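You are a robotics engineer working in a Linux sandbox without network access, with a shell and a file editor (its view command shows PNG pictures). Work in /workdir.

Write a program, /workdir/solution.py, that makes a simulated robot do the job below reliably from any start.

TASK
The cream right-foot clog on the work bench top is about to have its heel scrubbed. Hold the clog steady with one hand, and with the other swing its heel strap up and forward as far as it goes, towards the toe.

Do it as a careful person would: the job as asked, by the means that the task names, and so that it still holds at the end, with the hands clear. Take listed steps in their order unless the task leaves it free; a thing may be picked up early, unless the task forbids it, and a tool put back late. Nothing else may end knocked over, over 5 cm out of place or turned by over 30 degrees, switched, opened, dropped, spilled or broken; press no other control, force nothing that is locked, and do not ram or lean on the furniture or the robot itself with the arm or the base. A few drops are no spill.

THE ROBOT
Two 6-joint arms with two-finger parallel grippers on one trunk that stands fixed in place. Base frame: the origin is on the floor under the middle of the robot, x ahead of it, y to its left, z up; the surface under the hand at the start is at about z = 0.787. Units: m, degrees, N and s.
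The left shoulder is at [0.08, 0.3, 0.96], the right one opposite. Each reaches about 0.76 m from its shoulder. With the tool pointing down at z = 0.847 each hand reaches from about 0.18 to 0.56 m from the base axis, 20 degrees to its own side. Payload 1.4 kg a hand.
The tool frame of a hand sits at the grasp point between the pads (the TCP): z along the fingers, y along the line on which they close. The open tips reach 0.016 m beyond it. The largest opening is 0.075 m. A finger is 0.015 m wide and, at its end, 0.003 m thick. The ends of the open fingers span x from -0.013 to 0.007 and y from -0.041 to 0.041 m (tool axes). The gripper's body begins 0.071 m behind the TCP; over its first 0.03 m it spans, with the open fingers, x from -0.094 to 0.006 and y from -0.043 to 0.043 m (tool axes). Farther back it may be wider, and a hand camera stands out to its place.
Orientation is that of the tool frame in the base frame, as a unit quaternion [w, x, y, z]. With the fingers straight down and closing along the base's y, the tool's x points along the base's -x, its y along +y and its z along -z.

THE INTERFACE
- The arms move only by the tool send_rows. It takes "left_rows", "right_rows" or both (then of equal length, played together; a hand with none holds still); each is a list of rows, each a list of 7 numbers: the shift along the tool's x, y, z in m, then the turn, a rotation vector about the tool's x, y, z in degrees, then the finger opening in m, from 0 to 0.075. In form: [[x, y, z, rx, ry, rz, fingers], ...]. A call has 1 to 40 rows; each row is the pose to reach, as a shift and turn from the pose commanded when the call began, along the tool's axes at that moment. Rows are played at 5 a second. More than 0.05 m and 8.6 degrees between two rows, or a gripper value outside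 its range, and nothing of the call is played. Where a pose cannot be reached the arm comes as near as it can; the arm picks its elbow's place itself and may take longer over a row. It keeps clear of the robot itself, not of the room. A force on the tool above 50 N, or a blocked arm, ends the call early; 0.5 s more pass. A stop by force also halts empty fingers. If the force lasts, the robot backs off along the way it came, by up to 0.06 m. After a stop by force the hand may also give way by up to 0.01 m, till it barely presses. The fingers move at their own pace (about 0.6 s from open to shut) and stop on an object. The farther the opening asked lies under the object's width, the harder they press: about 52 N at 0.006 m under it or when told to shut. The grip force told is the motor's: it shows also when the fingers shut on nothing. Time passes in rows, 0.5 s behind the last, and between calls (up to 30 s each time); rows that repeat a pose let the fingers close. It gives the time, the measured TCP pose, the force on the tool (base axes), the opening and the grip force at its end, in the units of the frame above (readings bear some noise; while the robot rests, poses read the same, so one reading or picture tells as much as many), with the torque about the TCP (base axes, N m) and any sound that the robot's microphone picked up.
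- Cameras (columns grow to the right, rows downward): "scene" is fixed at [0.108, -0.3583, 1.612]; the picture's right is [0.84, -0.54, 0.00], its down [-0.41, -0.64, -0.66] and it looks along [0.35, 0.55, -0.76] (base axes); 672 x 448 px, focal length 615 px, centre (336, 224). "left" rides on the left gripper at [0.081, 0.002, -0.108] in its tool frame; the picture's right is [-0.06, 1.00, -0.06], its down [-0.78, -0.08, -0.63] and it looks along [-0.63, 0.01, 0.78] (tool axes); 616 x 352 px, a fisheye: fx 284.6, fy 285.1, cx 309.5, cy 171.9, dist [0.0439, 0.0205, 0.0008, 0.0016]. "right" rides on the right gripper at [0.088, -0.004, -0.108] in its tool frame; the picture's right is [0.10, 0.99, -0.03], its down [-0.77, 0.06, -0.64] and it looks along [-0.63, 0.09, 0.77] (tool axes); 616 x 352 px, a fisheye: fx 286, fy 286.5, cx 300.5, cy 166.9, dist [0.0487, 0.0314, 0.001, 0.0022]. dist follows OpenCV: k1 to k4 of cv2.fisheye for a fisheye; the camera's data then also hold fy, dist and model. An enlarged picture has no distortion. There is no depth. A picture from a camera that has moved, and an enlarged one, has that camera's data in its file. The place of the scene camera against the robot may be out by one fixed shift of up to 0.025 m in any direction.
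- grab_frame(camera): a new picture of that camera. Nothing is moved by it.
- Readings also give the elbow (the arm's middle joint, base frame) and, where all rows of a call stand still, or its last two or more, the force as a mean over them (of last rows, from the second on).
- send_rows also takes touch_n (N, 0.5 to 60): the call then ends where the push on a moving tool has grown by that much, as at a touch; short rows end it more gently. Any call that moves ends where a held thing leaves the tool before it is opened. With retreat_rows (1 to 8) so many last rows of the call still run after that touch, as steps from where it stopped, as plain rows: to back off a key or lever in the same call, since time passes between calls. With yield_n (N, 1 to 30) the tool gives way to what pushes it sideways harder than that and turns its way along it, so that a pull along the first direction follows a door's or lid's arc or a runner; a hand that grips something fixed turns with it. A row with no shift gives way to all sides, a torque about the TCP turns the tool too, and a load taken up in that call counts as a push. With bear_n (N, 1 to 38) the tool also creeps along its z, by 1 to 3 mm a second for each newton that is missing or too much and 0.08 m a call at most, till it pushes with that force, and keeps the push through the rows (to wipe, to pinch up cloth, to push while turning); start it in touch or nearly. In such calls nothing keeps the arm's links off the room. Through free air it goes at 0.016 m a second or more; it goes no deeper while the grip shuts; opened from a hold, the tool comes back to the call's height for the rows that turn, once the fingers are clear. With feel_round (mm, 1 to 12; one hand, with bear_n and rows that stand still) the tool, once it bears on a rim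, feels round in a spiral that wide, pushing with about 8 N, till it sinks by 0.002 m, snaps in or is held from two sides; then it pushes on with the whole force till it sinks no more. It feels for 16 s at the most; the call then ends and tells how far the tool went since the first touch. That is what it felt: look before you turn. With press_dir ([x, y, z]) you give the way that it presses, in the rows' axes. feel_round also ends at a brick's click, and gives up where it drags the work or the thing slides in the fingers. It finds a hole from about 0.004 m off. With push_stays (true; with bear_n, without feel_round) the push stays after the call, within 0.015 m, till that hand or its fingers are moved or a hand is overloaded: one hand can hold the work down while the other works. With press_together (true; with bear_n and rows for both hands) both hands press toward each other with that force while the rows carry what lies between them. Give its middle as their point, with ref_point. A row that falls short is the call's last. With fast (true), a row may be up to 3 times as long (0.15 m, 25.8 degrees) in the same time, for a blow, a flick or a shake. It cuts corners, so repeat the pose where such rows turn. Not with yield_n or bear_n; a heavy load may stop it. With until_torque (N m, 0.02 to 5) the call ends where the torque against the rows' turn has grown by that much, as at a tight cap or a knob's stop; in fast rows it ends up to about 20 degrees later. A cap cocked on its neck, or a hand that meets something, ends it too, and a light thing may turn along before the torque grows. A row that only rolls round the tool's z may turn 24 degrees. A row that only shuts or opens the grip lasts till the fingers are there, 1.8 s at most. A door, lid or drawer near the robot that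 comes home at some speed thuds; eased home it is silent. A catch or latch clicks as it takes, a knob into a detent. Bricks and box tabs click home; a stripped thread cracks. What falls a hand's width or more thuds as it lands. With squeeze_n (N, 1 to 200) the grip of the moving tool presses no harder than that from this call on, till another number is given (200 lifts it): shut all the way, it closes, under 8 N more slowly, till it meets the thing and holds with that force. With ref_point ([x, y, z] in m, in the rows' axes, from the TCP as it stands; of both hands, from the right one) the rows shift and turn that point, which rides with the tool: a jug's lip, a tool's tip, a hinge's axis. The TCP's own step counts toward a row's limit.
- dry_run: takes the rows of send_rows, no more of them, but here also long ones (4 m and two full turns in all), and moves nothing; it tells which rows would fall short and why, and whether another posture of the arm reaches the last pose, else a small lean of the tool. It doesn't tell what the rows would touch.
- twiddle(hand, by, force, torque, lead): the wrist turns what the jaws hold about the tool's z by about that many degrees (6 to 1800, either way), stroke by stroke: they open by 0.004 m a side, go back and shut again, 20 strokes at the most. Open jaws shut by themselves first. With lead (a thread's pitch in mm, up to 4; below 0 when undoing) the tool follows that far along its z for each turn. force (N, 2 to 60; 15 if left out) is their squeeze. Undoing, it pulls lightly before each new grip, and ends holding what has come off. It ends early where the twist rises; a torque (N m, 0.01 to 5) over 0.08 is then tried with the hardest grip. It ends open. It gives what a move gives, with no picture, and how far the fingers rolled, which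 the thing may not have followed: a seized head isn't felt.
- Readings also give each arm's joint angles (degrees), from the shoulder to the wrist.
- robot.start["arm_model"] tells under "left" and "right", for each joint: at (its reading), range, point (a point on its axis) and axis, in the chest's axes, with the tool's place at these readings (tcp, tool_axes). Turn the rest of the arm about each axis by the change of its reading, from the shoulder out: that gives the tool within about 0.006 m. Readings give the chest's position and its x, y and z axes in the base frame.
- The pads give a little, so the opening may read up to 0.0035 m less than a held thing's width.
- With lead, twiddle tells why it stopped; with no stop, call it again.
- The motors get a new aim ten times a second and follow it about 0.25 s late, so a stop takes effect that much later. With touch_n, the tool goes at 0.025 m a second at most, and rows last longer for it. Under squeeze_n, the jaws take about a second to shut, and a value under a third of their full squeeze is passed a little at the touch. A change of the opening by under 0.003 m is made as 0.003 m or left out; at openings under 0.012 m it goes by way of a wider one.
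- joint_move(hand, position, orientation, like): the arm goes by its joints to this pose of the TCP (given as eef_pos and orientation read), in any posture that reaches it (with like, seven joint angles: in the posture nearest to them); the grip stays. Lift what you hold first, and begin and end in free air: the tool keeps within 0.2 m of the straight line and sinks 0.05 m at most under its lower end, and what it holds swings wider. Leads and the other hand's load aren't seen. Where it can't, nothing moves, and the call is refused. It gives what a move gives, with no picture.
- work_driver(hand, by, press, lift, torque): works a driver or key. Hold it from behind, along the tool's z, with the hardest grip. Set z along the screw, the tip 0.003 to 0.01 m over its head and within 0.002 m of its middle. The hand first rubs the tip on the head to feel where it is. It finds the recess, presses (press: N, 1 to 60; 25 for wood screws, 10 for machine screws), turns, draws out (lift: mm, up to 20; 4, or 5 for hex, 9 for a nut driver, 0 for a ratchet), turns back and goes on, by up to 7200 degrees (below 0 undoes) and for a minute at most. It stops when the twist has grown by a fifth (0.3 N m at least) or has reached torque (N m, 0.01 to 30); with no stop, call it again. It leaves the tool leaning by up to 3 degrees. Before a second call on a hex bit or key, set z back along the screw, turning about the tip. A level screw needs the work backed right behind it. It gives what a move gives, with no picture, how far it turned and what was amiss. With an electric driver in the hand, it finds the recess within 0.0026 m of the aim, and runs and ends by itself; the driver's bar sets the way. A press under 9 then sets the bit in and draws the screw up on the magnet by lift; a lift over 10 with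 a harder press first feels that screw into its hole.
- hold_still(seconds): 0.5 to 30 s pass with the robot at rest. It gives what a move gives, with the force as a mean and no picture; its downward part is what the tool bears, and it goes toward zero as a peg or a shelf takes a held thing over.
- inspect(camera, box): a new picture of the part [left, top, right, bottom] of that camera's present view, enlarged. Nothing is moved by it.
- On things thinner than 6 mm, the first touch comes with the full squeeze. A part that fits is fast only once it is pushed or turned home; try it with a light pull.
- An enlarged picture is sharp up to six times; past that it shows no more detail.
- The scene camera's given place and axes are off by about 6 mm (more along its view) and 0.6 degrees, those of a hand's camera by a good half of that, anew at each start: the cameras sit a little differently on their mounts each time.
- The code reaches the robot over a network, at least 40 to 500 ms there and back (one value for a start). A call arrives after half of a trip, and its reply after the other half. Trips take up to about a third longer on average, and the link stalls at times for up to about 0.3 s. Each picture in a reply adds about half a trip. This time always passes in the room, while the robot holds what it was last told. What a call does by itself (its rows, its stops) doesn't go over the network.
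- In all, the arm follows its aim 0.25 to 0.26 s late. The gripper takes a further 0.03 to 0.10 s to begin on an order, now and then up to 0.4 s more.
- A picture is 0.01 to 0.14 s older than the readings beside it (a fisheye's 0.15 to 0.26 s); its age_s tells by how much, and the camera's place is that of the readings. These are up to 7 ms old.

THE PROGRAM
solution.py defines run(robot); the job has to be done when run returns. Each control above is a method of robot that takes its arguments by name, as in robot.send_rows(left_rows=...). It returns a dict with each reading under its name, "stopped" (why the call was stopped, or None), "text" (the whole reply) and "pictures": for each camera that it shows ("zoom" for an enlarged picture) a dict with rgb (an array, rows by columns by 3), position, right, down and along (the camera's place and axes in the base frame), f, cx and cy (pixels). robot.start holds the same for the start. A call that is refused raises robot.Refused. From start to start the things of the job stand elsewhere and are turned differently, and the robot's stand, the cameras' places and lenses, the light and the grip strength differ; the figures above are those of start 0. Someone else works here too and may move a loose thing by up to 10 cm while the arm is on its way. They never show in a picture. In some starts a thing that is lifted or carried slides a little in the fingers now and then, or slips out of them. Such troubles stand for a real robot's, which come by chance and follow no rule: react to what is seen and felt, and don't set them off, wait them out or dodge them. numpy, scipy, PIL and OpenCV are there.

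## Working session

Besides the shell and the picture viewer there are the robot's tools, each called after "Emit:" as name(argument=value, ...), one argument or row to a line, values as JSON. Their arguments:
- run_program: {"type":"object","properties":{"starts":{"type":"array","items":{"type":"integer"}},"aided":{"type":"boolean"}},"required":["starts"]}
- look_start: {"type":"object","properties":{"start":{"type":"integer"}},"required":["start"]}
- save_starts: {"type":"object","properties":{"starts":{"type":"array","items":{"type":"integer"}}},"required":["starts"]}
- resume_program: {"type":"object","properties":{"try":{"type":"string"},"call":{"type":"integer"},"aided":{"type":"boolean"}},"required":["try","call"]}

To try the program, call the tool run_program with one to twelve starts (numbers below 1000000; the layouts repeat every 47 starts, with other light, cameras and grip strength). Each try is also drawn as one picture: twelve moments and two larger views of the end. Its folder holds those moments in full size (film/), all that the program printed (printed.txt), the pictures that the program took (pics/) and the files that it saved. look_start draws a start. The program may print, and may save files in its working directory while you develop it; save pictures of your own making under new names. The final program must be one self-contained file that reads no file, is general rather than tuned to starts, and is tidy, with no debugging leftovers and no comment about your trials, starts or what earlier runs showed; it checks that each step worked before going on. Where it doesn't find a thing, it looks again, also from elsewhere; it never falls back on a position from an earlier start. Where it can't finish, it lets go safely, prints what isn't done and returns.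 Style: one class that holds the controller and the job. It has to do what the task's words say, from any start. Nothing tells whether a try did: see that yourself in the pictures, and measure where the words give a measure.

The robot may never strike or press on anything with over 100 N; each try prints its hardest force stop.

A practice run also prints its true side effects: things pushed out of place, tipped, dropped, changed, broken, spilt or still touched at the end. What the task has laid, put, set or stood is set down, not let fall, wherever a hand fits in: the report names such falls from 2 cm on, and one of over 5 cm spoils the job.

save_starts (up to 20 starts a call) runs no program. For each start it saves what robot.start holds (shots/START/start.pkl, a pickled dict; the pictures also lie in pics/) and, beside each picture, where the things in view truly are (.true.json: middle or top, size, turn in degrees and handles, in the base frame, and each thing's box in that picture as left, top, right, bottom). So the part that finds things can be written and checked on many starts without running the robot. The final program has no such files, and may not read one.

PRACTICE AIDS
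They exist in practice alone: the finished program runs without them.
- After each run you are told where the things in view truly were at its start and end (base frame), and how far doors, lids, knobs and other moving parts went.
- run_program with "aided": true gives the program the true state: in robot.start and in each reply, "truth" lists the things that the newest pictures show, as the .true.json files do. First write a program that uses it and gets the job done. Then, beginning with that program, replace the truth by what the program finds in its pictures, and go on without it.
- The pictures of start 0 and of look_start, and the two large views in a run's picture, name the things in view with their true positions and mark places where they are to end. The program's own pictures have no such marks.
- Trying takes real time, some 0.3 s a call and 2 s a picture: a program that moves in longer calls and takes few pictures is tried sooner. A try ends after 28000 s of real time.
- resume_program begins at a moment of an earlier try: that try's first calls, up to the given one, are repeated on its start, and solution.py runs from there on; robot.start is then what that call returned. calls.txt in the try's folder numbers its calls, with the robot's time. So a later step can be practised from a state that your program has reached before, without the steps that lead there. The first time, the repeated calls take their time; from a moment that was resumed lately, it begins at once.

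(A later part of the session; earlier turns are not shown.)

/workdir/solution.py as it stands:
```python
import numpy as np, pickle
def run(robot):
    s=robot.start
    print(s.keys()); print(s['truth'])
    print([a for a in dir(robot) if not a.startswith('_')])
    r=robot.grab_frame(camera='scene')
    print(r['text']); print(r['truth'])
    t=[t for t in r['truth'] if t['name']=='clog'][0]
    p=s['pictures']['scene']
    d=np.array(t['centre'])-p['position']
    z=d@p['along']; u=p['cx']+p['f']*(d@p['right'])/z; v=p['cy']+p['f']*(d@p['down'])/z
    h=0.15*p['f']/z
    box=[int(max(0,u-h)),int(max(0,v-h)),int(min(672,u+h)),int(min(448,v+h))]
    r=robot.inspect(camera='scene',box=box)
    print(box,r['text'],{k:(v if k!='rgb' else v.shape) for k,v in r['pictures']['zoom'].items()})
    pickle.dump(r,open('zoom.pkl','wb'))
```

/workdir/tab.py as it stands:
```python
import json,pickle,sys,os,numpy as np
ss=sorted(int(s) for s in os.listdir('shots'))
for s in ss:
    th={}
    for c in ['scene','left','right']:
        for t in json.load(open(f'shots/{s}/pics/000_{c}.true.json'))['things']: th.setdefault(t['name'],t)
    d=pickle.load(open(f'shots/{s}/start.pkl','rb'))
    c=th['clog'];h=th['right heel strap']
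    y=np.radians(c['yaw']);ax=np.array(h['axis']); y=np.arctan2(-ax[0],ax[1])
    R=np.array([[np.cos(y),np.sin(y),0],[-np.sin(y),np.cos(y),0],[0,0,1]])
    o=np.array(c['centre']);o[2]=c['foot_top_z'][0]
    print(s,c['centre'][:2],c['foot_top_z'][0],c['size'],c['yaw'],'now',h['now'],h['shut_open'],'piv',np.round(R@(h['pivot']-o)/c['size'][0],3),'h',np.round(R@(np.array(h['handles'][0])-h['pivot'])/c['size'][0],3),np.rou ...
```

```bash
mkdir -p /workdir/dev && cd /workdir && cat > dev/kin.py <<'E'
import numpy as np
from scipy.spatial.transform import Rotation as Rot
UPPER, FORE, BEND, WRIST, HAND, CRANK = 0.264, 0.2522, np.radians(13.76), 0.0739, 0.1665, 0.044
LO=np.radians([-148,-88,2,-88,-88,-118]); HI=np.radians([148,118,175,88,88,118])
def ik(side,p,R):
    """p (...,3), R (...,3,3) columns tool axes -> q (...,6), stretch"""
    base=np.array([0.06,0.3*side,0.96])
    x,z=R[...,0],R[...,2]
    w=p-CRANK*x-HAND*z-base
    q1=np.arctan2(w[...,1],w[...,0]); c,s=np.cos(q1),np.sin(q1)
    zr=z[...,0]*c+z[...,1]*s; zn=-z[...,0]*s+z[...,1]*c
    q5=np.arcsin(np.clip(zn,-1,1))
    pitch=np.arctan2(-zr,-z[...,2])+np.pi
    r=np.hypot(w[...,0],w[...,1])-0.02-WRIST*np.sin(pitch); h=w[...,2]-WRIST*np.cos(pitch)
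    d=np.hypot(r,h)
    e=np.arccos(np.clip((d*d-UPPER**2-FORE**2)/(2*UPPER*FORE),-1,1))
    q2=np.arctan2(r,h)-np.arctan2(FORE*np.sin(e),UPPER+FORE*np.cos(e))
    q3=e+BEND; q4=pitch-q2-q3
    x0=np.stack([np.cos(pitch)*c,np.cos(pitch)*s,-np.sin(pitch)],-1)
    q6=np.arctan2((np.cross(x0,x)*z).sum(-1),(x0*x).sum(-1))
    return np.stack([q1,q2,q3,q4,q5,q6],-1),d
def quat(q): return Rot.from_quat([q[1],q[2],q[3],q[0]]).as_matrix()
E
cat > dev/base.py <<'E'
import numpy as np, pickle
from scipy.spatial.transform import Rotation as Rot
def unit(v): v=np.array(v,float); return v/np.linalg.norm(v)
def frame(z,x):
    z=unit(z); x=np.array(x,float); x=unit(x-(x@z)*z); return np.stack([x,np.cross(z,x),z],1)
SIDE={'left':1,'right':-1}
class B:
    def __init__(s,robot):
        s.robot=robot; s.r=robot.start; s.gap={h:min(0.075,max(0,s.r[h+'_finger_gap'])) for h in SIDE}; s.log=[]
    def pose(s,h): return np.array(s.r[h+'_eef_pos']),quat(s.r[h+'_orientation'])
    def rows(s,h,way,step=0.03,turn=7,gap=None):
        p0,R0=s.pose(h); pa,Ra=p0,R0; out=[]
        if gap is not None: s.gap[h]=gap
        for p,R in way:
            p=np.array(p,float)
            rv=Rot.from_matrix(Ra.T@R).as_rotvec()
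            n=max(1,int(np.ceil(max(np.linalg.norm(p-pa)/step,np.degrees(np.linalg.norm(rv))/turn))))
            for i in range(1,n+1):
                pi=pa+(p-pa)*i/n; Ri=Ra@Rot.from_rotvec(rv*i/n).as_matrix()
                out.append([*(R0.T@(pi-p0)),*Rot.from_matrix(R0.T@Ri).as_rotvec(degrees=True),s.gap[h]])
            pa,Ra=p,R
        return [[float(v) for v in r] for r in out]
    def go(s,h,way,step=0.03,turn=7,gap=None,**k):
        s.r=s.robot.send_rows(**{h+'_rows':s.rows(h,way,step,turn,gap)},**k)
        p,R=s.pose(h)
        print('t%.1f'%s.r['time_s'],h,'err',np.round((p-way[-1][0])*1000,1),np.round(Rot.from_matrix(R@way[-1][1].T).as_rotvec(degrees=True),1),'F',s.r[h+'_wrist_force'],'gap',s.r[h+'_finger_gap'],s.r['stopped'] or '',s.tr())
        return s.r
    def tr(s,r=None):
        t={x['name']:x for x in (r or s.r).get('truth',[])}
        if 'clog' in t and 'right heel strap' in t: return (t['clog']['centre'],t['clog']['yaw'],t['clog']['tilt'],t['right heel strap']['now'])
    def zoom(s,P,half,cam='scene'):
        p=s.robot.start['pictures']['scene'] if 'scene' in s.robot.start['pictures'] else s.robot.grab_frame(camera='scene')['pictures']['scene']
        d=np.array(P)-p['position']
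        z=d@p['along']; u=p['cx']+p['f']*(d@p['right'])/z; v=p['cy']+p['f']*(d@p['down'])/z
        h=half*p['f']/z
        box=[int(max(0,u-1.5*h)),int(max(0,v-h)),int(min(672,u+1.5*h)),int(min(448,v+h))]
        r=s.robot.inspect(camera='scene',box=box)
        s.log.append(({k:v for k,v in s.r.items() if k!='pictures'},r['pictures']['zoom'],'scene'))
        return r
    def grab(s,cam):
        r=s.robot.grab_frame(camera=cam)
        s.log.append(({k:v for k,v in s.r.items() if k!='pictures'},r['pictures'][cam],cam))
        return r
    def save(s): pickle.dump((s.robot.start.get('truth'),s.log),open('log.pkl','wb'))
E
cat > dev/e1.py <<'E'
def run(robot):
    b=B(robot)
    D=frame([0,0,-1],[-1,0,0])
    r=b.go('left',[([0.38,0.3,1.03],D)])
    print(r['text'], r['pictures'].keys())
    b.go('right',[([0.38,-0.3,1.03],D)])
    cam=robot.start['pictures']['scene']
    P=np.array([0.52,0.02,1.05])
    v=unit(P-cam['position'])
    z=unit(np.cross(v,[0,0,1])); z=z*np.sign(z[0])
    for gap in (0.075,0):
      for x in (np.cross(z,v),v):
        R=frame(z,x); q,d=ik(1,P,R)
        if abs(q[5])>2: R=frame(z,-x); q,d=ik(1,P,R)
        print(np.degrees(q).round(),d)
        b.go('left',[(P,R)],gap=gap); b.go('left',[(P,R)])
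        print(b.r['left_joint angles'],np.degrees(ik(1,*b.pose('left'))[0]).round(1))
        b.zoom(P-0.11*R[:,2]-0.02*R[:,0],0.125)
    b.save()
E
cat dev/kin.py dev/base.py dev/e1.py > solution.py
python3 - <<'E'
import sys,pickle; sys.path.insert(0,'dev')
from kin import *
for s in [0,1,4,8]:
    d=pickle.load(open(f'shots/{s}/start.pkl','rb'))
    for h,sd in (('left',1),('right',-1)):
        print(d[h+'_eef_pos'],d[h+'_joint angles'],np.degrees(ik(sd,np.array(d[h+'_eef_pos']),quat(d[h+'_orientation']))[0]).round(1))
P=[]
for s in range(60):
    d=pickle.load(open(f'shots/{s}/start.pkl','rb'))
    P.append(d['left_eef_pos']+d['right_eef_pos']+d['chest position']+d['left_orientation']+d['right_orientation'])
P=np.array(P);print(P.min(0),P.max(0))
E
```

```text
[0.3976, 0.3004, 0.8855] [0.1, 26.7, 0.0, 93.2, 60.0, 90.3, -0.2] [-0.1 26.6 93.2 59.9  0.3  0.2]
[0.3973, -0.2992, 0.8842] [0.4, 26.8, 0.0, 93.3, 59.8, 90.3, -0.3] [ 0.3 26.8 93.4 59.8 -0.3 -0.3]
[0.3089, 0.1251, 0.9871] [30.6, 14.9, 0.0, 86.0, 78.8, 89.5, 30.5] [-30.6  14.9  86.   78.8  -0.5 -30.5]
[0.3354, -0.2072, 0.987] [16.1, 13.3, 0.0, 88.2, 78.5, 89.7, 16.1] [16.  13.3 88.1 78.6  0.4 16.1]
[0.2724, 0.0068, 0.9759] [48.9, 26.3, 0.0, 73.0, 80.4, 90.0, 48.5] [-48.9  26.3  73.   80.4   0.  -48.5]
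[0.2472, -0.3041, 0.9729] [-1.2, -8.6, 0.0, 114.2, 74.7, 89.7, -1.7] [ -1.3  -8.6 114.2  74.8   0.4  -1.7]
[0.2896, 0.1692, 0.9866] [25.7, 6.6, 0.0, 96.0, 77.2, 90.3, 25.8] [-25.7   6.6  96.1  77.2   0.4 -25.8]
[0.3689, -0.1333, 0.9235] [25.2, 27.4, 0.0, 83.4, 69.5, 89.7, 25.0] [25.1 27.4 83.4 69.5  0.4 25. ]
[ 2.458e-01 -4.110e-02  8.802e-01  2.436e-01 -4.058e-01  8.840e-01
 -3.000e-04 -2.000e-04  9.598e-01 -8.000e-03 -2.000e-03  1.000e+00
 -6.000e-03 -8.000e-03 -6.000e-03  1.000e+00 -5.000e-03] [ 3.9950e-01  3.0330e-01  1.0303e+00  4.0130e-01 -4.2900e-02  1.0327e+00
  2.0000e-04  3.0000e-04  9.6020e-01  6.0000e-03  5.0000e-03  1.0000e+00
  5.0000e-03  6.0000e-03  3.0000e-03  1.0000e+00  6.0000e-03]
```

Emit:
run_program(
  starts=[0],
  aided=true,
)

```text
start 0: the program ran to its end; ended at 19 s after 14 calls; force stops 0; side effects: none; picture: runs/006_start0/film.png
truly, at the start (base frame, m): clog middle [0.5, 0.026, 0.836], turned -4.0 degrees; right heel strap middle [0.417, 0.029, 0.865], turned to 22.0 degrees (shut 8.0, open 135.0); shoe brush middle [0.815, -0.256, 0.799], turned 31.0 degrees
truly, at the end (base frame, m): clog middle [0.5, 0.026, 0.836], turned -4.0 degrees; right heel strap middle [0.417, 0.029, 0.865], turned to 22.0 degrees (shut 8.0, open 135.0)
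truly, parts that move: right heel strap turns from 8 (shut) to 135 (open) degrees: 22 at the start, 22 to 22 on the way, 22 at the end

left_eef_pos: [0.3814, 0.3006, 1.0104]
left_orientation: [-0.006, 0.002, 1.0, 0.002]
left_wrist_force: [4.6, -0.3, 0.8]
left_moment: [0.01, -0.08, -0.02]
left_finger_gap: 0.075
left_grip_force: 0.1
left_joint angles: [0.0, 22.3, 0.0, 70.9, 87.4, 90.2, -0.2]
left_elbow: [0.18, 0.3001, 1.204]
left hand out of reach, approached as far as the arm can: row 5 (row 5: joint 4 at its end (1 is at the shoulder); short by 0.015 m and 0.0 degrees)
right_eef_pos: [0.3973, -0.2989, 0.8842]
right_orientation: [0.001, -0.006, 1.0, -0.004]
right_wrist_force: [0.2, -0.2, 0.3]
right_moment: [0.02, 0.02, 0.01]
right_finger_gap: 0.075
right_grip_force: 0.0
right_joint angles: [0.4, 26.8, 0.0, 93.3, 59.8, 90.4, -0.3]
right_elbow: [0.199, -0.299, 1.1961]
left joints allow a turn about the tool's z of: [120.0, -120.0]
chest position: [-0.0002, 0.0, 0.9599]
chest axes: [[1.0, 0.0, 0.0], [0.0, 1.0, 0.0], [0.0, 0.0, 1.0]] dict_keys([])
t3.1 right err [  0.8   0.5 -18.5] [-0.2  0.5  0.5] F [-3.9, 0.7, -3.7] gap 0.075  ([0.5, 0.026, 0.836], -4.0, 0, 22.0)
[-20.  19. 116. -45. -27. -45.] 0.32417735764534217
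t6.3 left err [ 1.6  0.7 12.5] [-0.2 -1.2  0.3] F [-4.8, 3.2, 1.3] gap 0.075  ([0.5, 0.026, 0.836], -4.0, 0, 22.0)
t7.2 left err [-0.6  0.8  1.9] [-0.1 -0.3  0. ] F [-0.4, 0.3, 3.2] gap 0.075  ([0.5, 0.026, 0.836], -4.0, 0, 22.0)
[20.2, 18.3, 0.0, 116.2, -44.8, 62.9, 45.2] [-20.1  18.3 116.2 -44.9 -27.3 -45.2]
[-29.  14. 122. -46. -19.  45.] 0.30180524368110695
t10.5 left err [ 0.8 -2.  -9.7] [ 0.4  1.3 -0.2] F [3.4, -1.8, 0.3] gap 0.075  ([0.5, 0.026, 0.836], -4.0, 0, 22.0)
t11.2 left err [ 0.  -0.4 -2.2] [-0.2  0.2  0.2] F [3.2, -0.6, -0.9] gap 0.075  ([0.5, 0.026, 0.836], -4.0, 0, 22.0)
[29.0, 14.2, 0.0, 122.4, -46.6, 71.7, -44.7] [-28.9  14.2 122.4 -46.6 -18.3  44.6]
[-20.  19. 116. -45. -27. -45.] 0.32417735764534217
t14.4 left err [-3.7  0.4  4.2] [ 0.1 -0.6 -0.1] F [-4.5, 1.1, 0.2] gap 0.0  ([0.5, 0.026, 0.836], -4.0, 0, 22.0)
t15.2 left err [-0.6  0.4  0.1] [-0.  -0.2  0. ] F [-3.3, 1.0, 0.4] gap 0.0  ([0.5, 0.026, 0.836], -4.0, 0, 22.0)
[20.2, 18.4, 0.0, 116.3, -44.9, 62.8, 45.0] [-20.2  18.5 116.3 -44.9 -27.2 -45.1]
[-29.  14. 122. -46. -19.  45.] 0.30180524368110695
t18.4 left err [ 3.8 -0.5 -0.5] [-0.6  0.5 -0.2] F [2.4, -0.7, 1.5] gap 0.0  ([0.5, 0.026, 0.836], -4.0, 0, 22.0)
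t19.2 left err [ 0.7 -0.1 -2.4] [0.4 0.1 0.1] F [5.6, -1.5, -0.3] gap 0.0  ([0.5, 0.026, 0.836], -4.0, 0, 22.0)
[28.8, 14.1, 0.0, 122.1, -45.8, 71.5, -45.3] [-28.8  14.1 122.1 -45.8 -18.5  45.2]
```

```bash
cd /workdir && cat > dev/mont.py <<'E'
import sys,pickle,numpy as np,cv2
from PIL import Image
def mont(ims,out,cols=2,gamma=1,scale=1):
    w=max(i.shape[1] for i in ims);h=max(i.shape[0] for i in ims)
    W=np.zeros((h*((len(ims)+cols-1)//cols),w*cols,3),np.uint8)
    for k,i in enumerate(ims):
        W[h*(k//cols):h*(k//cols)+i.shape[0],w*(k%cols):w*(k%cols)+i.shape[1]]=(255*(i/255)**gamma).astype(np.uint8) if i.ndim==3 else i[...,None]
    if scale!=1: W=cv2.resize(W,None,fx=scale,fy=scale,interpolation=cv2.INTER_AREA)
    Image.fromarray(W).save(out)
if __name__=='__main__':
    t,log=pickle.load(open(sys.argv[1]+'/log.pkl','rb'))
    mont([l[1]['rgb'] for l in log],'pics/m.png',int(sys.argv[2]),float(sys.argv[3]),float(sys.argv[4]) if len(sys.argv)>4 else 1)
E
python3 dev/mont.py runs/006_start0 2 0.55
```

```text
(no output)
```

View /workdir/pics/m.png

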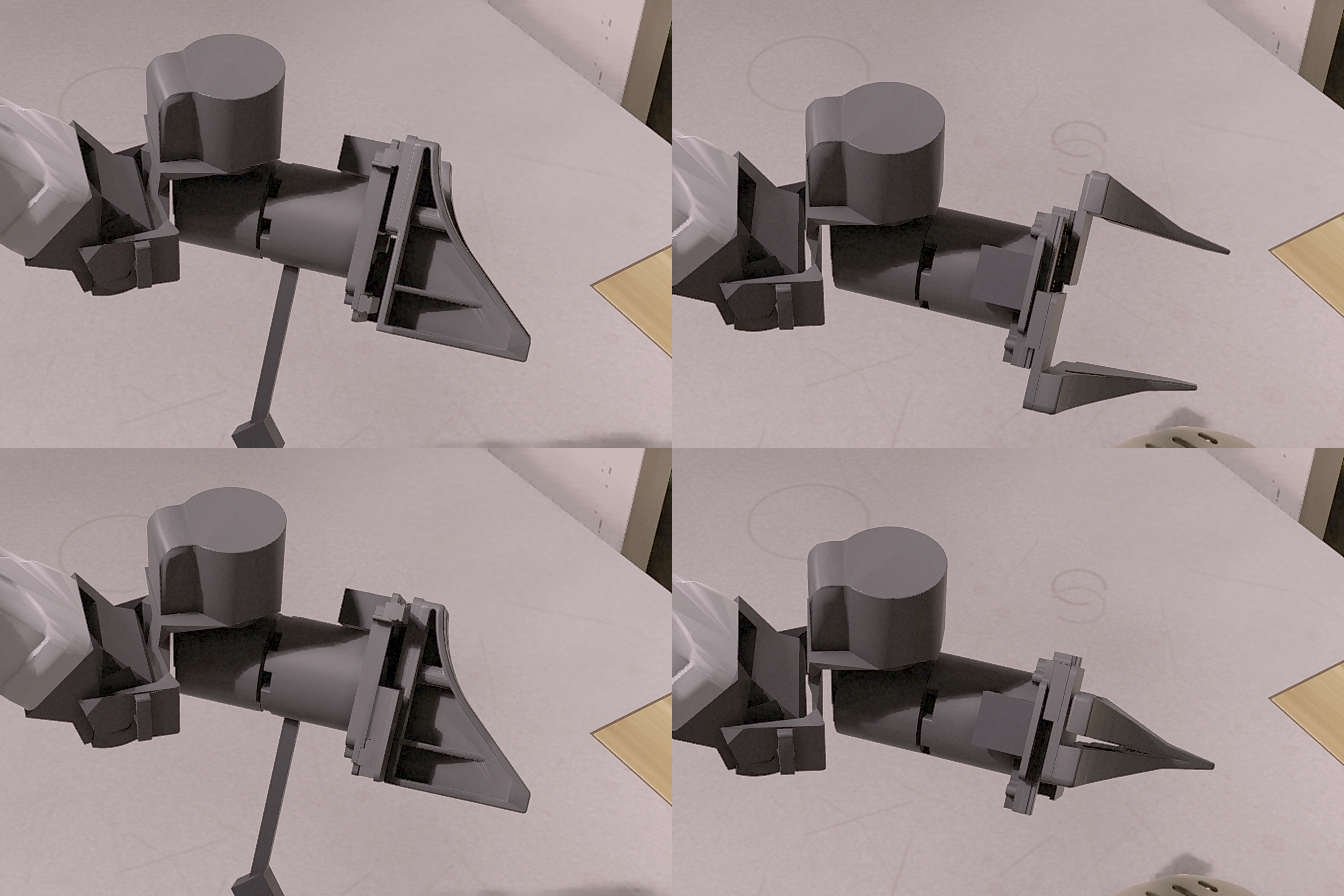

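```bash
cd /workdir && cat > dev/e2.py <<'E'
def run(robot):
    b=B(robot)
    t={x['name']:x for x in robot.start['truth']}
    T=np.array(t['clog']['centre']); z0=t['clog']['foot_top_z'][0]; yaw=np.radians(t['clog']['yaw'])
    ax=np.array([np.cos(yaw),np.sin(yaw),0])
    H=frame([1,0,-1],[-1,0,-1])
    def jm(h,p,R):
        q=Rot.from_matrix(R).as_quat()
        try: b.r=robot.joint_move(hand=h,position=[float(v) for v in p],orientation=[float(v) for v in q[[3,0,1,2]]]); return True
        except robot.Refused as e: print('refused',e); return False
    for h in SIDE: jm(h,[0.42,0.33*SIDE[h],1.1],H)
    for h in SIDE:
        sd=SIDE[h]
        for az,el,dist in [(150,88,.42),(60,65,.36),(120,60,.36),(170,55,.33),(130,35,.33),(90,40,.33),(95,15,.36),(100,4,.36),(130,12,.3),(165,22,.27)]:
            az,el=np.radians([az*sd,el])
            v=-np.array([np.cos(az)*np.cos(el),np.sin(az)*np.cos(el),np.sin(el)])
            best=None
            for roll in np.radians(np.arange(0,360,10)):
              for oy in (-0.4,0,0.4):
                F=Rot.from_rotvec(v*roll).as_matrix()@frame(v,[0.3,0.1,1])
                R=F@frame([-0.36,oy,0.93],[1,0,0]).T
                p=T-v*dist-R@[0.083,0,-0.108]
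                q,d=ik(sd,p,R)
                pts=p+np.array([[0,0,0.016],[0.09,0,-0.11],[-0.1,0.06,-0.07],[-0.1,-0.06,-0.07],[0,.06,-.07],[0,-.06,-.07]])@R.T
                if (q<LO+.05).any() or (q>HI-.05).any() or d>0.505 or d<0.17 or pts[:,2].min()<z0+0.02 or abs(q[0])>1.3: continue
                c=abs(R[:,0]@ax)+abs(oy)*.5+0.1*abs(q[5])
                if best is None or c<best[0]: best=(c,p,R)
            if best is None: print('none',h,np.degrees([az,el])); continue
            if jm(h,best[1]+[0,0,0.05],best[2]) | jm(h,*best[1:]):
                b.r=robot.hold_still(seconds=0.5)
                b.grab(h)
        p,R=b.pose(h); b.go(h,[(p+[0,0,.1],R)])
        jm(h,[0.42,0.33*SIDE[h],1.1],H)
    b.save()
E
cat dev/kin.py dev/base.py dev/e2.py > solution.py
```

```text
(no output)
```

Emit:
run_program(
  starts=[0,30,27],
  aided=true,
)

```text
start 0: the program ran to its end; ended at 62 s after 74 calls; force stops 0; side effects: none; picture: runs/007_start0/film.png
truly, at the start (base frame, m): clog middle [0.5, 0.026, 0.836], turned -4.0 degrees; right heel strap middle [0.417, 0.029, 0.865], turned to 22.0 degrees (shut 8.0, open 135.0); shoe brush middle [0.815, -0.256, 0.799], turned 31.0 degrees
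truly, at the end (base frame, m): clog middle [0.497, -0.016, 0.836], turned -32.0 degrees; right heel strap middle [0.425, 0.026, 0.865], turned to 21.8 degrees (shut 8.0, open 135.0)
truly, parts that move: right heel strap turns from 8 (shut) to 135 (open) degrees: 22 at the start, 21.8 to 22 on the way, 21.8 at the end
none left [150.  88.]
refused it found no way there; nothing moved
refused it found no way there; nothing moved
refused it found no way there; nothing moved
t31.1 left err [  0.7   1.2 -10.2] [ 1.2  0.5 -0.2] F [1.2, -0.4, -2.6] gap 0.075  ([0.473, -0.035, 0.836], -16.0, 0, 21.9)
none right [-150.   88.]
none right [-60.  65.]
refused it found no way there; nothing moved
t60.4 right err [ -0.7  -0.4 -13.5] [-2.   0.8  0.2] F [1.4, -0.3, -3.2] gap 0.075  ([0.497, -0.016, 0.836], -32.0, 0, 21.8)

start 30: the program ran to its end; ended at 74 s after 70 calls; force stops 0; side effects: none; picture: runs/007_start30/film.png
truly, at the start (base frame, m): clog middle [0.574, 0.123, 0.852], turned -171.0 degrees; right heel strap middle [0.655, 0.138, 0.88], turned to 22.0 degrees (shut 8.0, open 135.0); brush drawer middle [0.567, 0.318, 0.681], slid to 0.0273 (shut 0.0, open 0.354)
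truly, at the end (base frame, m): clog middle [0.574, 0.123, 0.852], turned -171.0 degrees; right heel strap middle [0.655, 0.138, 0.88], turned to 22.0 degrees (shut 8.0, open 135.0)
truly, parts that move: right heel strap turns from 8 (shut) to 135 (open) degrees: 22 at the start, 22 to 22 on the way, 22 at the end; brush drawer slides from 0 (shut) to 354 (open) mm: 27.3 at the start, 27.3 to 27.3 on the way, 27.3 at the end
none left [150.  88.]
none left [60. 65.]
t36.5 left err [  0.5  -0.6 -13.3] [ 1.2  1.  -0.2] F [0.1, -0.4, -2.2] gap 0.0751  ([0.574, 0.123, 0.852], -171.0, 0, 22.0)
none right [-150.   88.]
none right [-60.  65.]
t71.9 right err [  1.7   0.2 -18.6] [-2.1  0.9  0.1] F [-1.3, -8.5, -2.1] gap 0.0751  ([0.574, 0.123, 0.852], -171.0, 0, 22.0)

start 27: the program ran to its end; ended at 76 s after 70 calls; force stops 0; side effects: none; picture: runs/007_start27/film.png
truly, at the start (base frame, m): clog middle [0.653, -0.061, 0.84], turned -61.0 degrees; right heel strap middle [0.612, 0.009, 0.868], turned to 22.0 degrees (shut 8.0, open 135.0); polish drawer middle [0.765, -0.299, 0.67], slid to 0.0 (shut 0.0, open 0.35); brush drawer middle [0.778, 0.27, 0.67], slid to 0.0 (shut 0.0, open 0.35)
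truly, at the end (base frame, m): clog middle [0.647, -0.084, 0.84], turned -48.0 degrees; right heel strap middle [0.591, -0.025, 0.868], turned to 22.0 degrees (shut 8.0, open 135.0)
truly, parts that move: right heel strap turns from 8 (shut) to 135 (open) degrees: 22 at the start, 22 to 22 on the way, 22 at the end; polish drawer slides from 0 (shut) to 350 (open) mm: 0 at the start, 0 to 0 on the way, 0 at the end; brush drawer slides from 0 (shut) to 350 (open) mm: 0 at the start, 0 to 0 on the way, 0 at the end
none left [150.  88.]
none left [60. 65.]
t39.9 left err [ -0.2   0.3 -17.4] [0.8 1.3 0. ] F [-1.7, 0.9, -3.2] gap 0.0749  ([0.647, -0.084, 0.84], -48.0, 0, 22.0)
none right [-150.   88.]
none right [-60.  65.]
refused it found no way there; nothing moved
refused it found no way there; nothing moved
refused it found no way there; nothing moved
t74.6 right err [  0.4  -0.5 -21.1] [-1.1  2.   0. ] F [-2.8, -1.3, -3.6] gap 0.0749  ([0.647, -0.084, 0.84], -48.0, 0, 22.0)
```

```bash
cd /workdir && python3 dev/mont.py runs/007_start30 3 0.8; python3 - <<'E'
import pickle
for s in (0,27):
    t,log=pickle.load(open(f'/workdir/runs/007_start{s}/log.pkl','rb'))
    for r,p,c in log:
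        print(s,r['time_s'],c,r[c+'_eef_pos'],[(x['centre'],x['yaw']) for x in r['truth'] if x['name']=='clog'])
E
```

```text
0 4.9 left [0.5856, 0.1594, 1.0296] [([0.5, 0.026, 0.836], -4.0)]
0 7.9 left [0.4347, 0.09, 1.0447] [([0.5, 0.026, 0.836], -4.0)]
0 11.3 left [0.375, 0.0063, 0.9932] [([0.5, 0.026, 0.836], -4.0)]
0 14.5 left [0.3862, 0.1215, 0.978] [([0.5, 0.026, 0.836], -4.0)]
0 17.2 left [0.4942, 0.1547, 0.9955] [([0.5, 0.026, 0.836], -4.0)]
0 20.2 left [0.4812, 0.239, 0.9338] [([0.5, 0.026, 0.836], -4.0)]
0 23.1 left [0.4613, 0.2487, 0.8947] [([0.5, 0.026, 0.836], -4.0)]
0 26.4 left [0.3834, 0.1337, 0.9068] [([0.468, -0.032, 0.836], -17.0)]
0 29.6 left [0.3627, 0.0225, 0.886] [([0.473, -0.035, 0.836], -16.0)]
0 36.1 right [0.4421, -0.1091, 1.0189] [([0.473, -0.035, 0.836], -16.0)]
0 39.0 right [0.3718, 0.0418, 0.9972] [([0.473, -0.035, 0.836], -16.0)]
0 42.3 right [0.392, -0.0715, 0.9805] [([0.473, -0.035, 0.836], -16.0)]
0 45.8 right [0.5008, -0.1524, 0.9378] [([0.473, -0.035, 0.836], -16.0)]
0 49.7 right [0.4812, -0.1854, 0.9408] [([0.473, -0.035, 0.836], -16.0)]
0 52.6 right [0.4597, -0.1963, 0.8933] [([0.473, -0.035, 0.836], -16.0)]
0 55.7 right [0.3894, -0.0859, 0.9107] [([0.473, -0.035, 0.836], -16.0)]
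0 59.0 right [0.3646, 0.0324, 0.8918] [([0.497, -0.016, 0.836], -32.0)]
27 6.8 left [0.5618, 0.0164, 1.0315] [([0.653, -0.061, 0.84], -61.0)]
27 10.9 left [0.5116, -0.0644, 0.989] [([0.653, -0.061, 0.84], -61.0)]
27 15.6 left [0.5765, 0.0929, 0.9547] [([0.653, -0.061, 0.84], -61.0)]
27 20.7 left [0.6207, 0.0757, 0.9803] [([0.653, -0.061, 0.84], -61.0)]
27 25.1 left [0.5996, 0.1539, 0.9176] [([0.653, -0.061, 0.84], -61.0)]
27 29.1 left [0.5778, 0.1562, 0.871] [([0.653, -0.061, 0.84], -61.0)]
27 33.7 left [0.5779, 0.0915, 0.881] [([0.653, -0.061, 0.84], -61.0)]
27 37.8 left [0.5446, -0.0093, 0.927] [([0.647, -0.084, 0.84], -48.0)]
27 45.4 right [0.5358, -0.1716, 1.0289] [([0.647, -0.084, 0.84], -48.0)]
27 50.5 right [0.5154, -0.0567, 0.9943] [([0.647, -0.084, 0.84], -48.0)]
27 54.0 right [0.5958, -0.2182, 0.9893] [([0.647, -0.084, 0.84], -48.0)]
27 57.4 right [0.6661, -0.1815, 1.0281] [([0.647, -0.084, 0.84], -48.0)]
27 60.5 right [0.6732, -0.2866, 0.9496] [([0.647, -0.084, 0.84], -48.0)]
27 64.4 right [0.6615, -0.3013, 0.9074] [([0.647, -0.084, 0.84], -48.0)]
27 68.5 right [0.5567, -0.1843, 0.9194] [([0.647, -0.084, 0.84], -48.0)]
27 72.6 right [0.5408, -0.0802, 0.9375] [([0.647, -0.084, 0.84], -48.0)]
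```

View /workdir/pics/m.png

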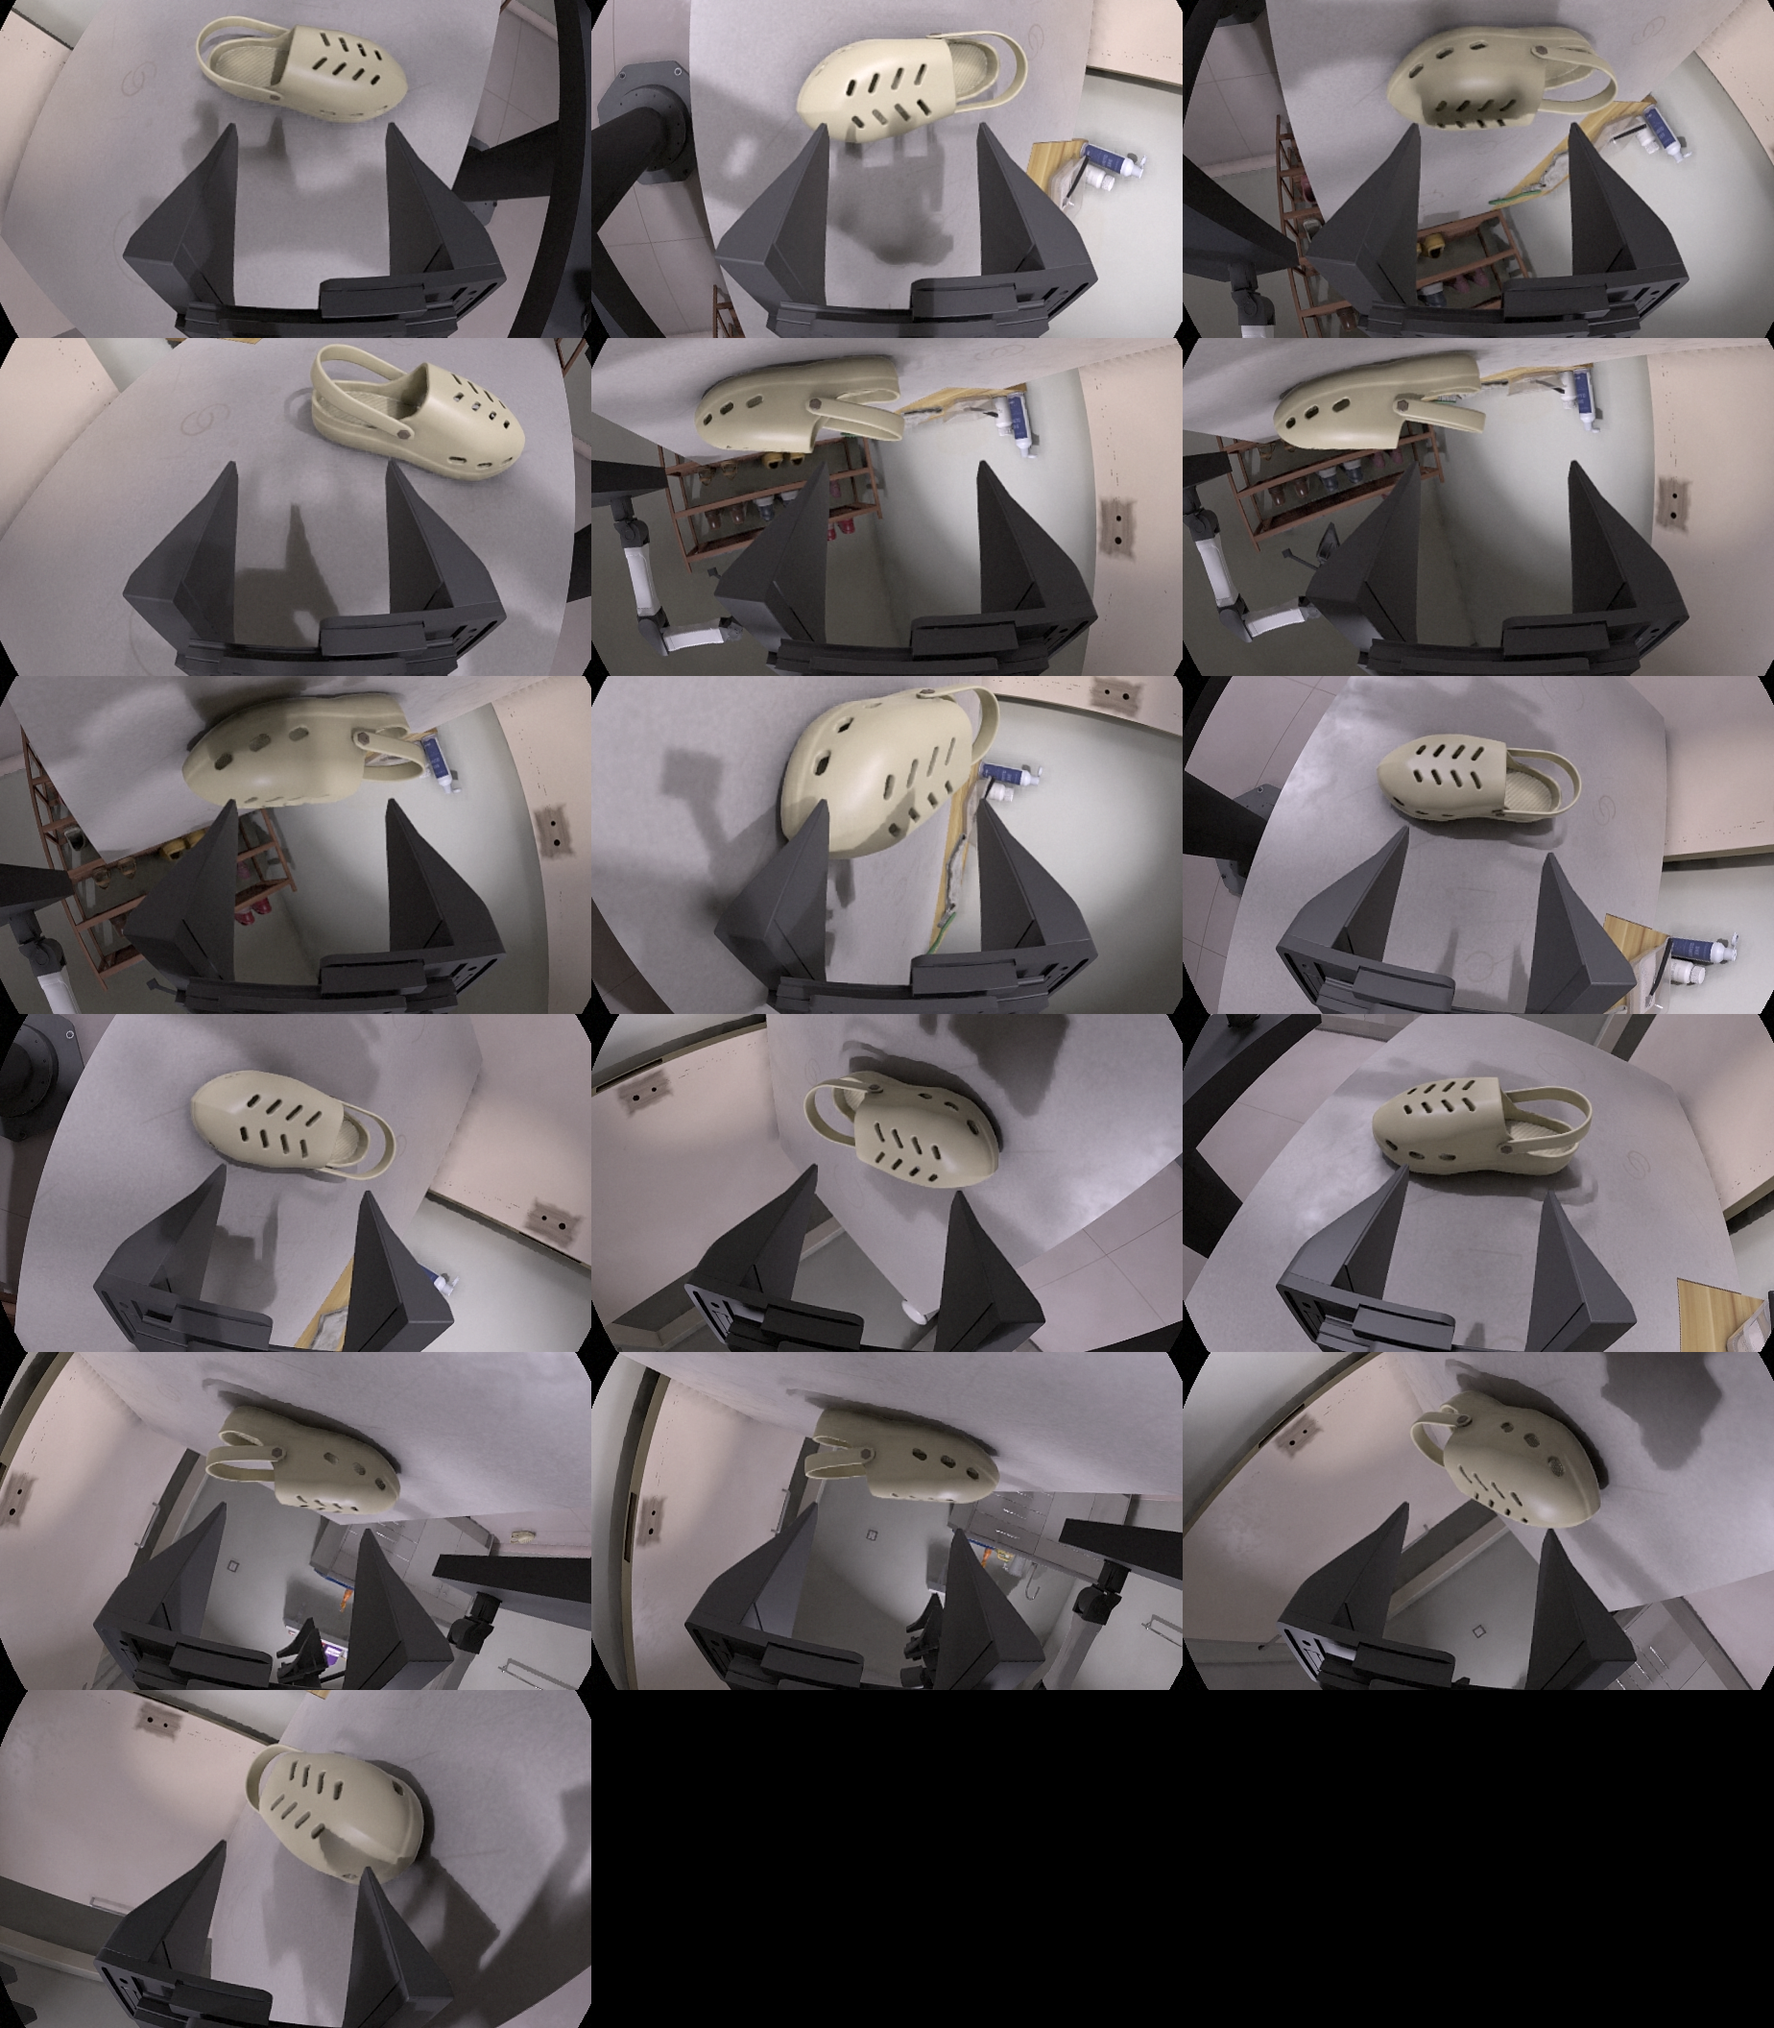

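```bash
cd /workdir
python3 - <<'E'
import sys,pickle,json; sys.path.insert(0,'/workdir/dev')
from mont import *
ims=[]
def yel(rgb):
    f=cv2.GaussianBlur(rgb.astype(np.float32),(0,0),0.8)+6
    l=np.log(f); return 0.35*l[...,0]+0.65*l[...,1]-l[...,2]
for s in [0,1,2,3,4,5,9,10,13,14,15,18]:
    d=pickle.load(open(f'/workdir/shots/{s}/start.pkl','rb'))
    y=yel(d['pictures']['scene']['rgb']); ims.append(np.clip((y-np.median(y[200:,200:500]))*400+80,0,255).astype(np.uint8))
for s in (0,30,27):
    t,log=pickle.load(open(f'/workdir/runs/007_start{s}/log.pkl','rb'))
    for k in (0,2,9,11):
        y=yel(log[k][1]['rgb']); ims.append(np.clip((y-np.median(y[:200,100:500]))*400+80,0,255).astype(np.uint8))
mont(ims,'/workdir/pics/m.png',4,1,0.55)
E
```

```text
(no output)
```

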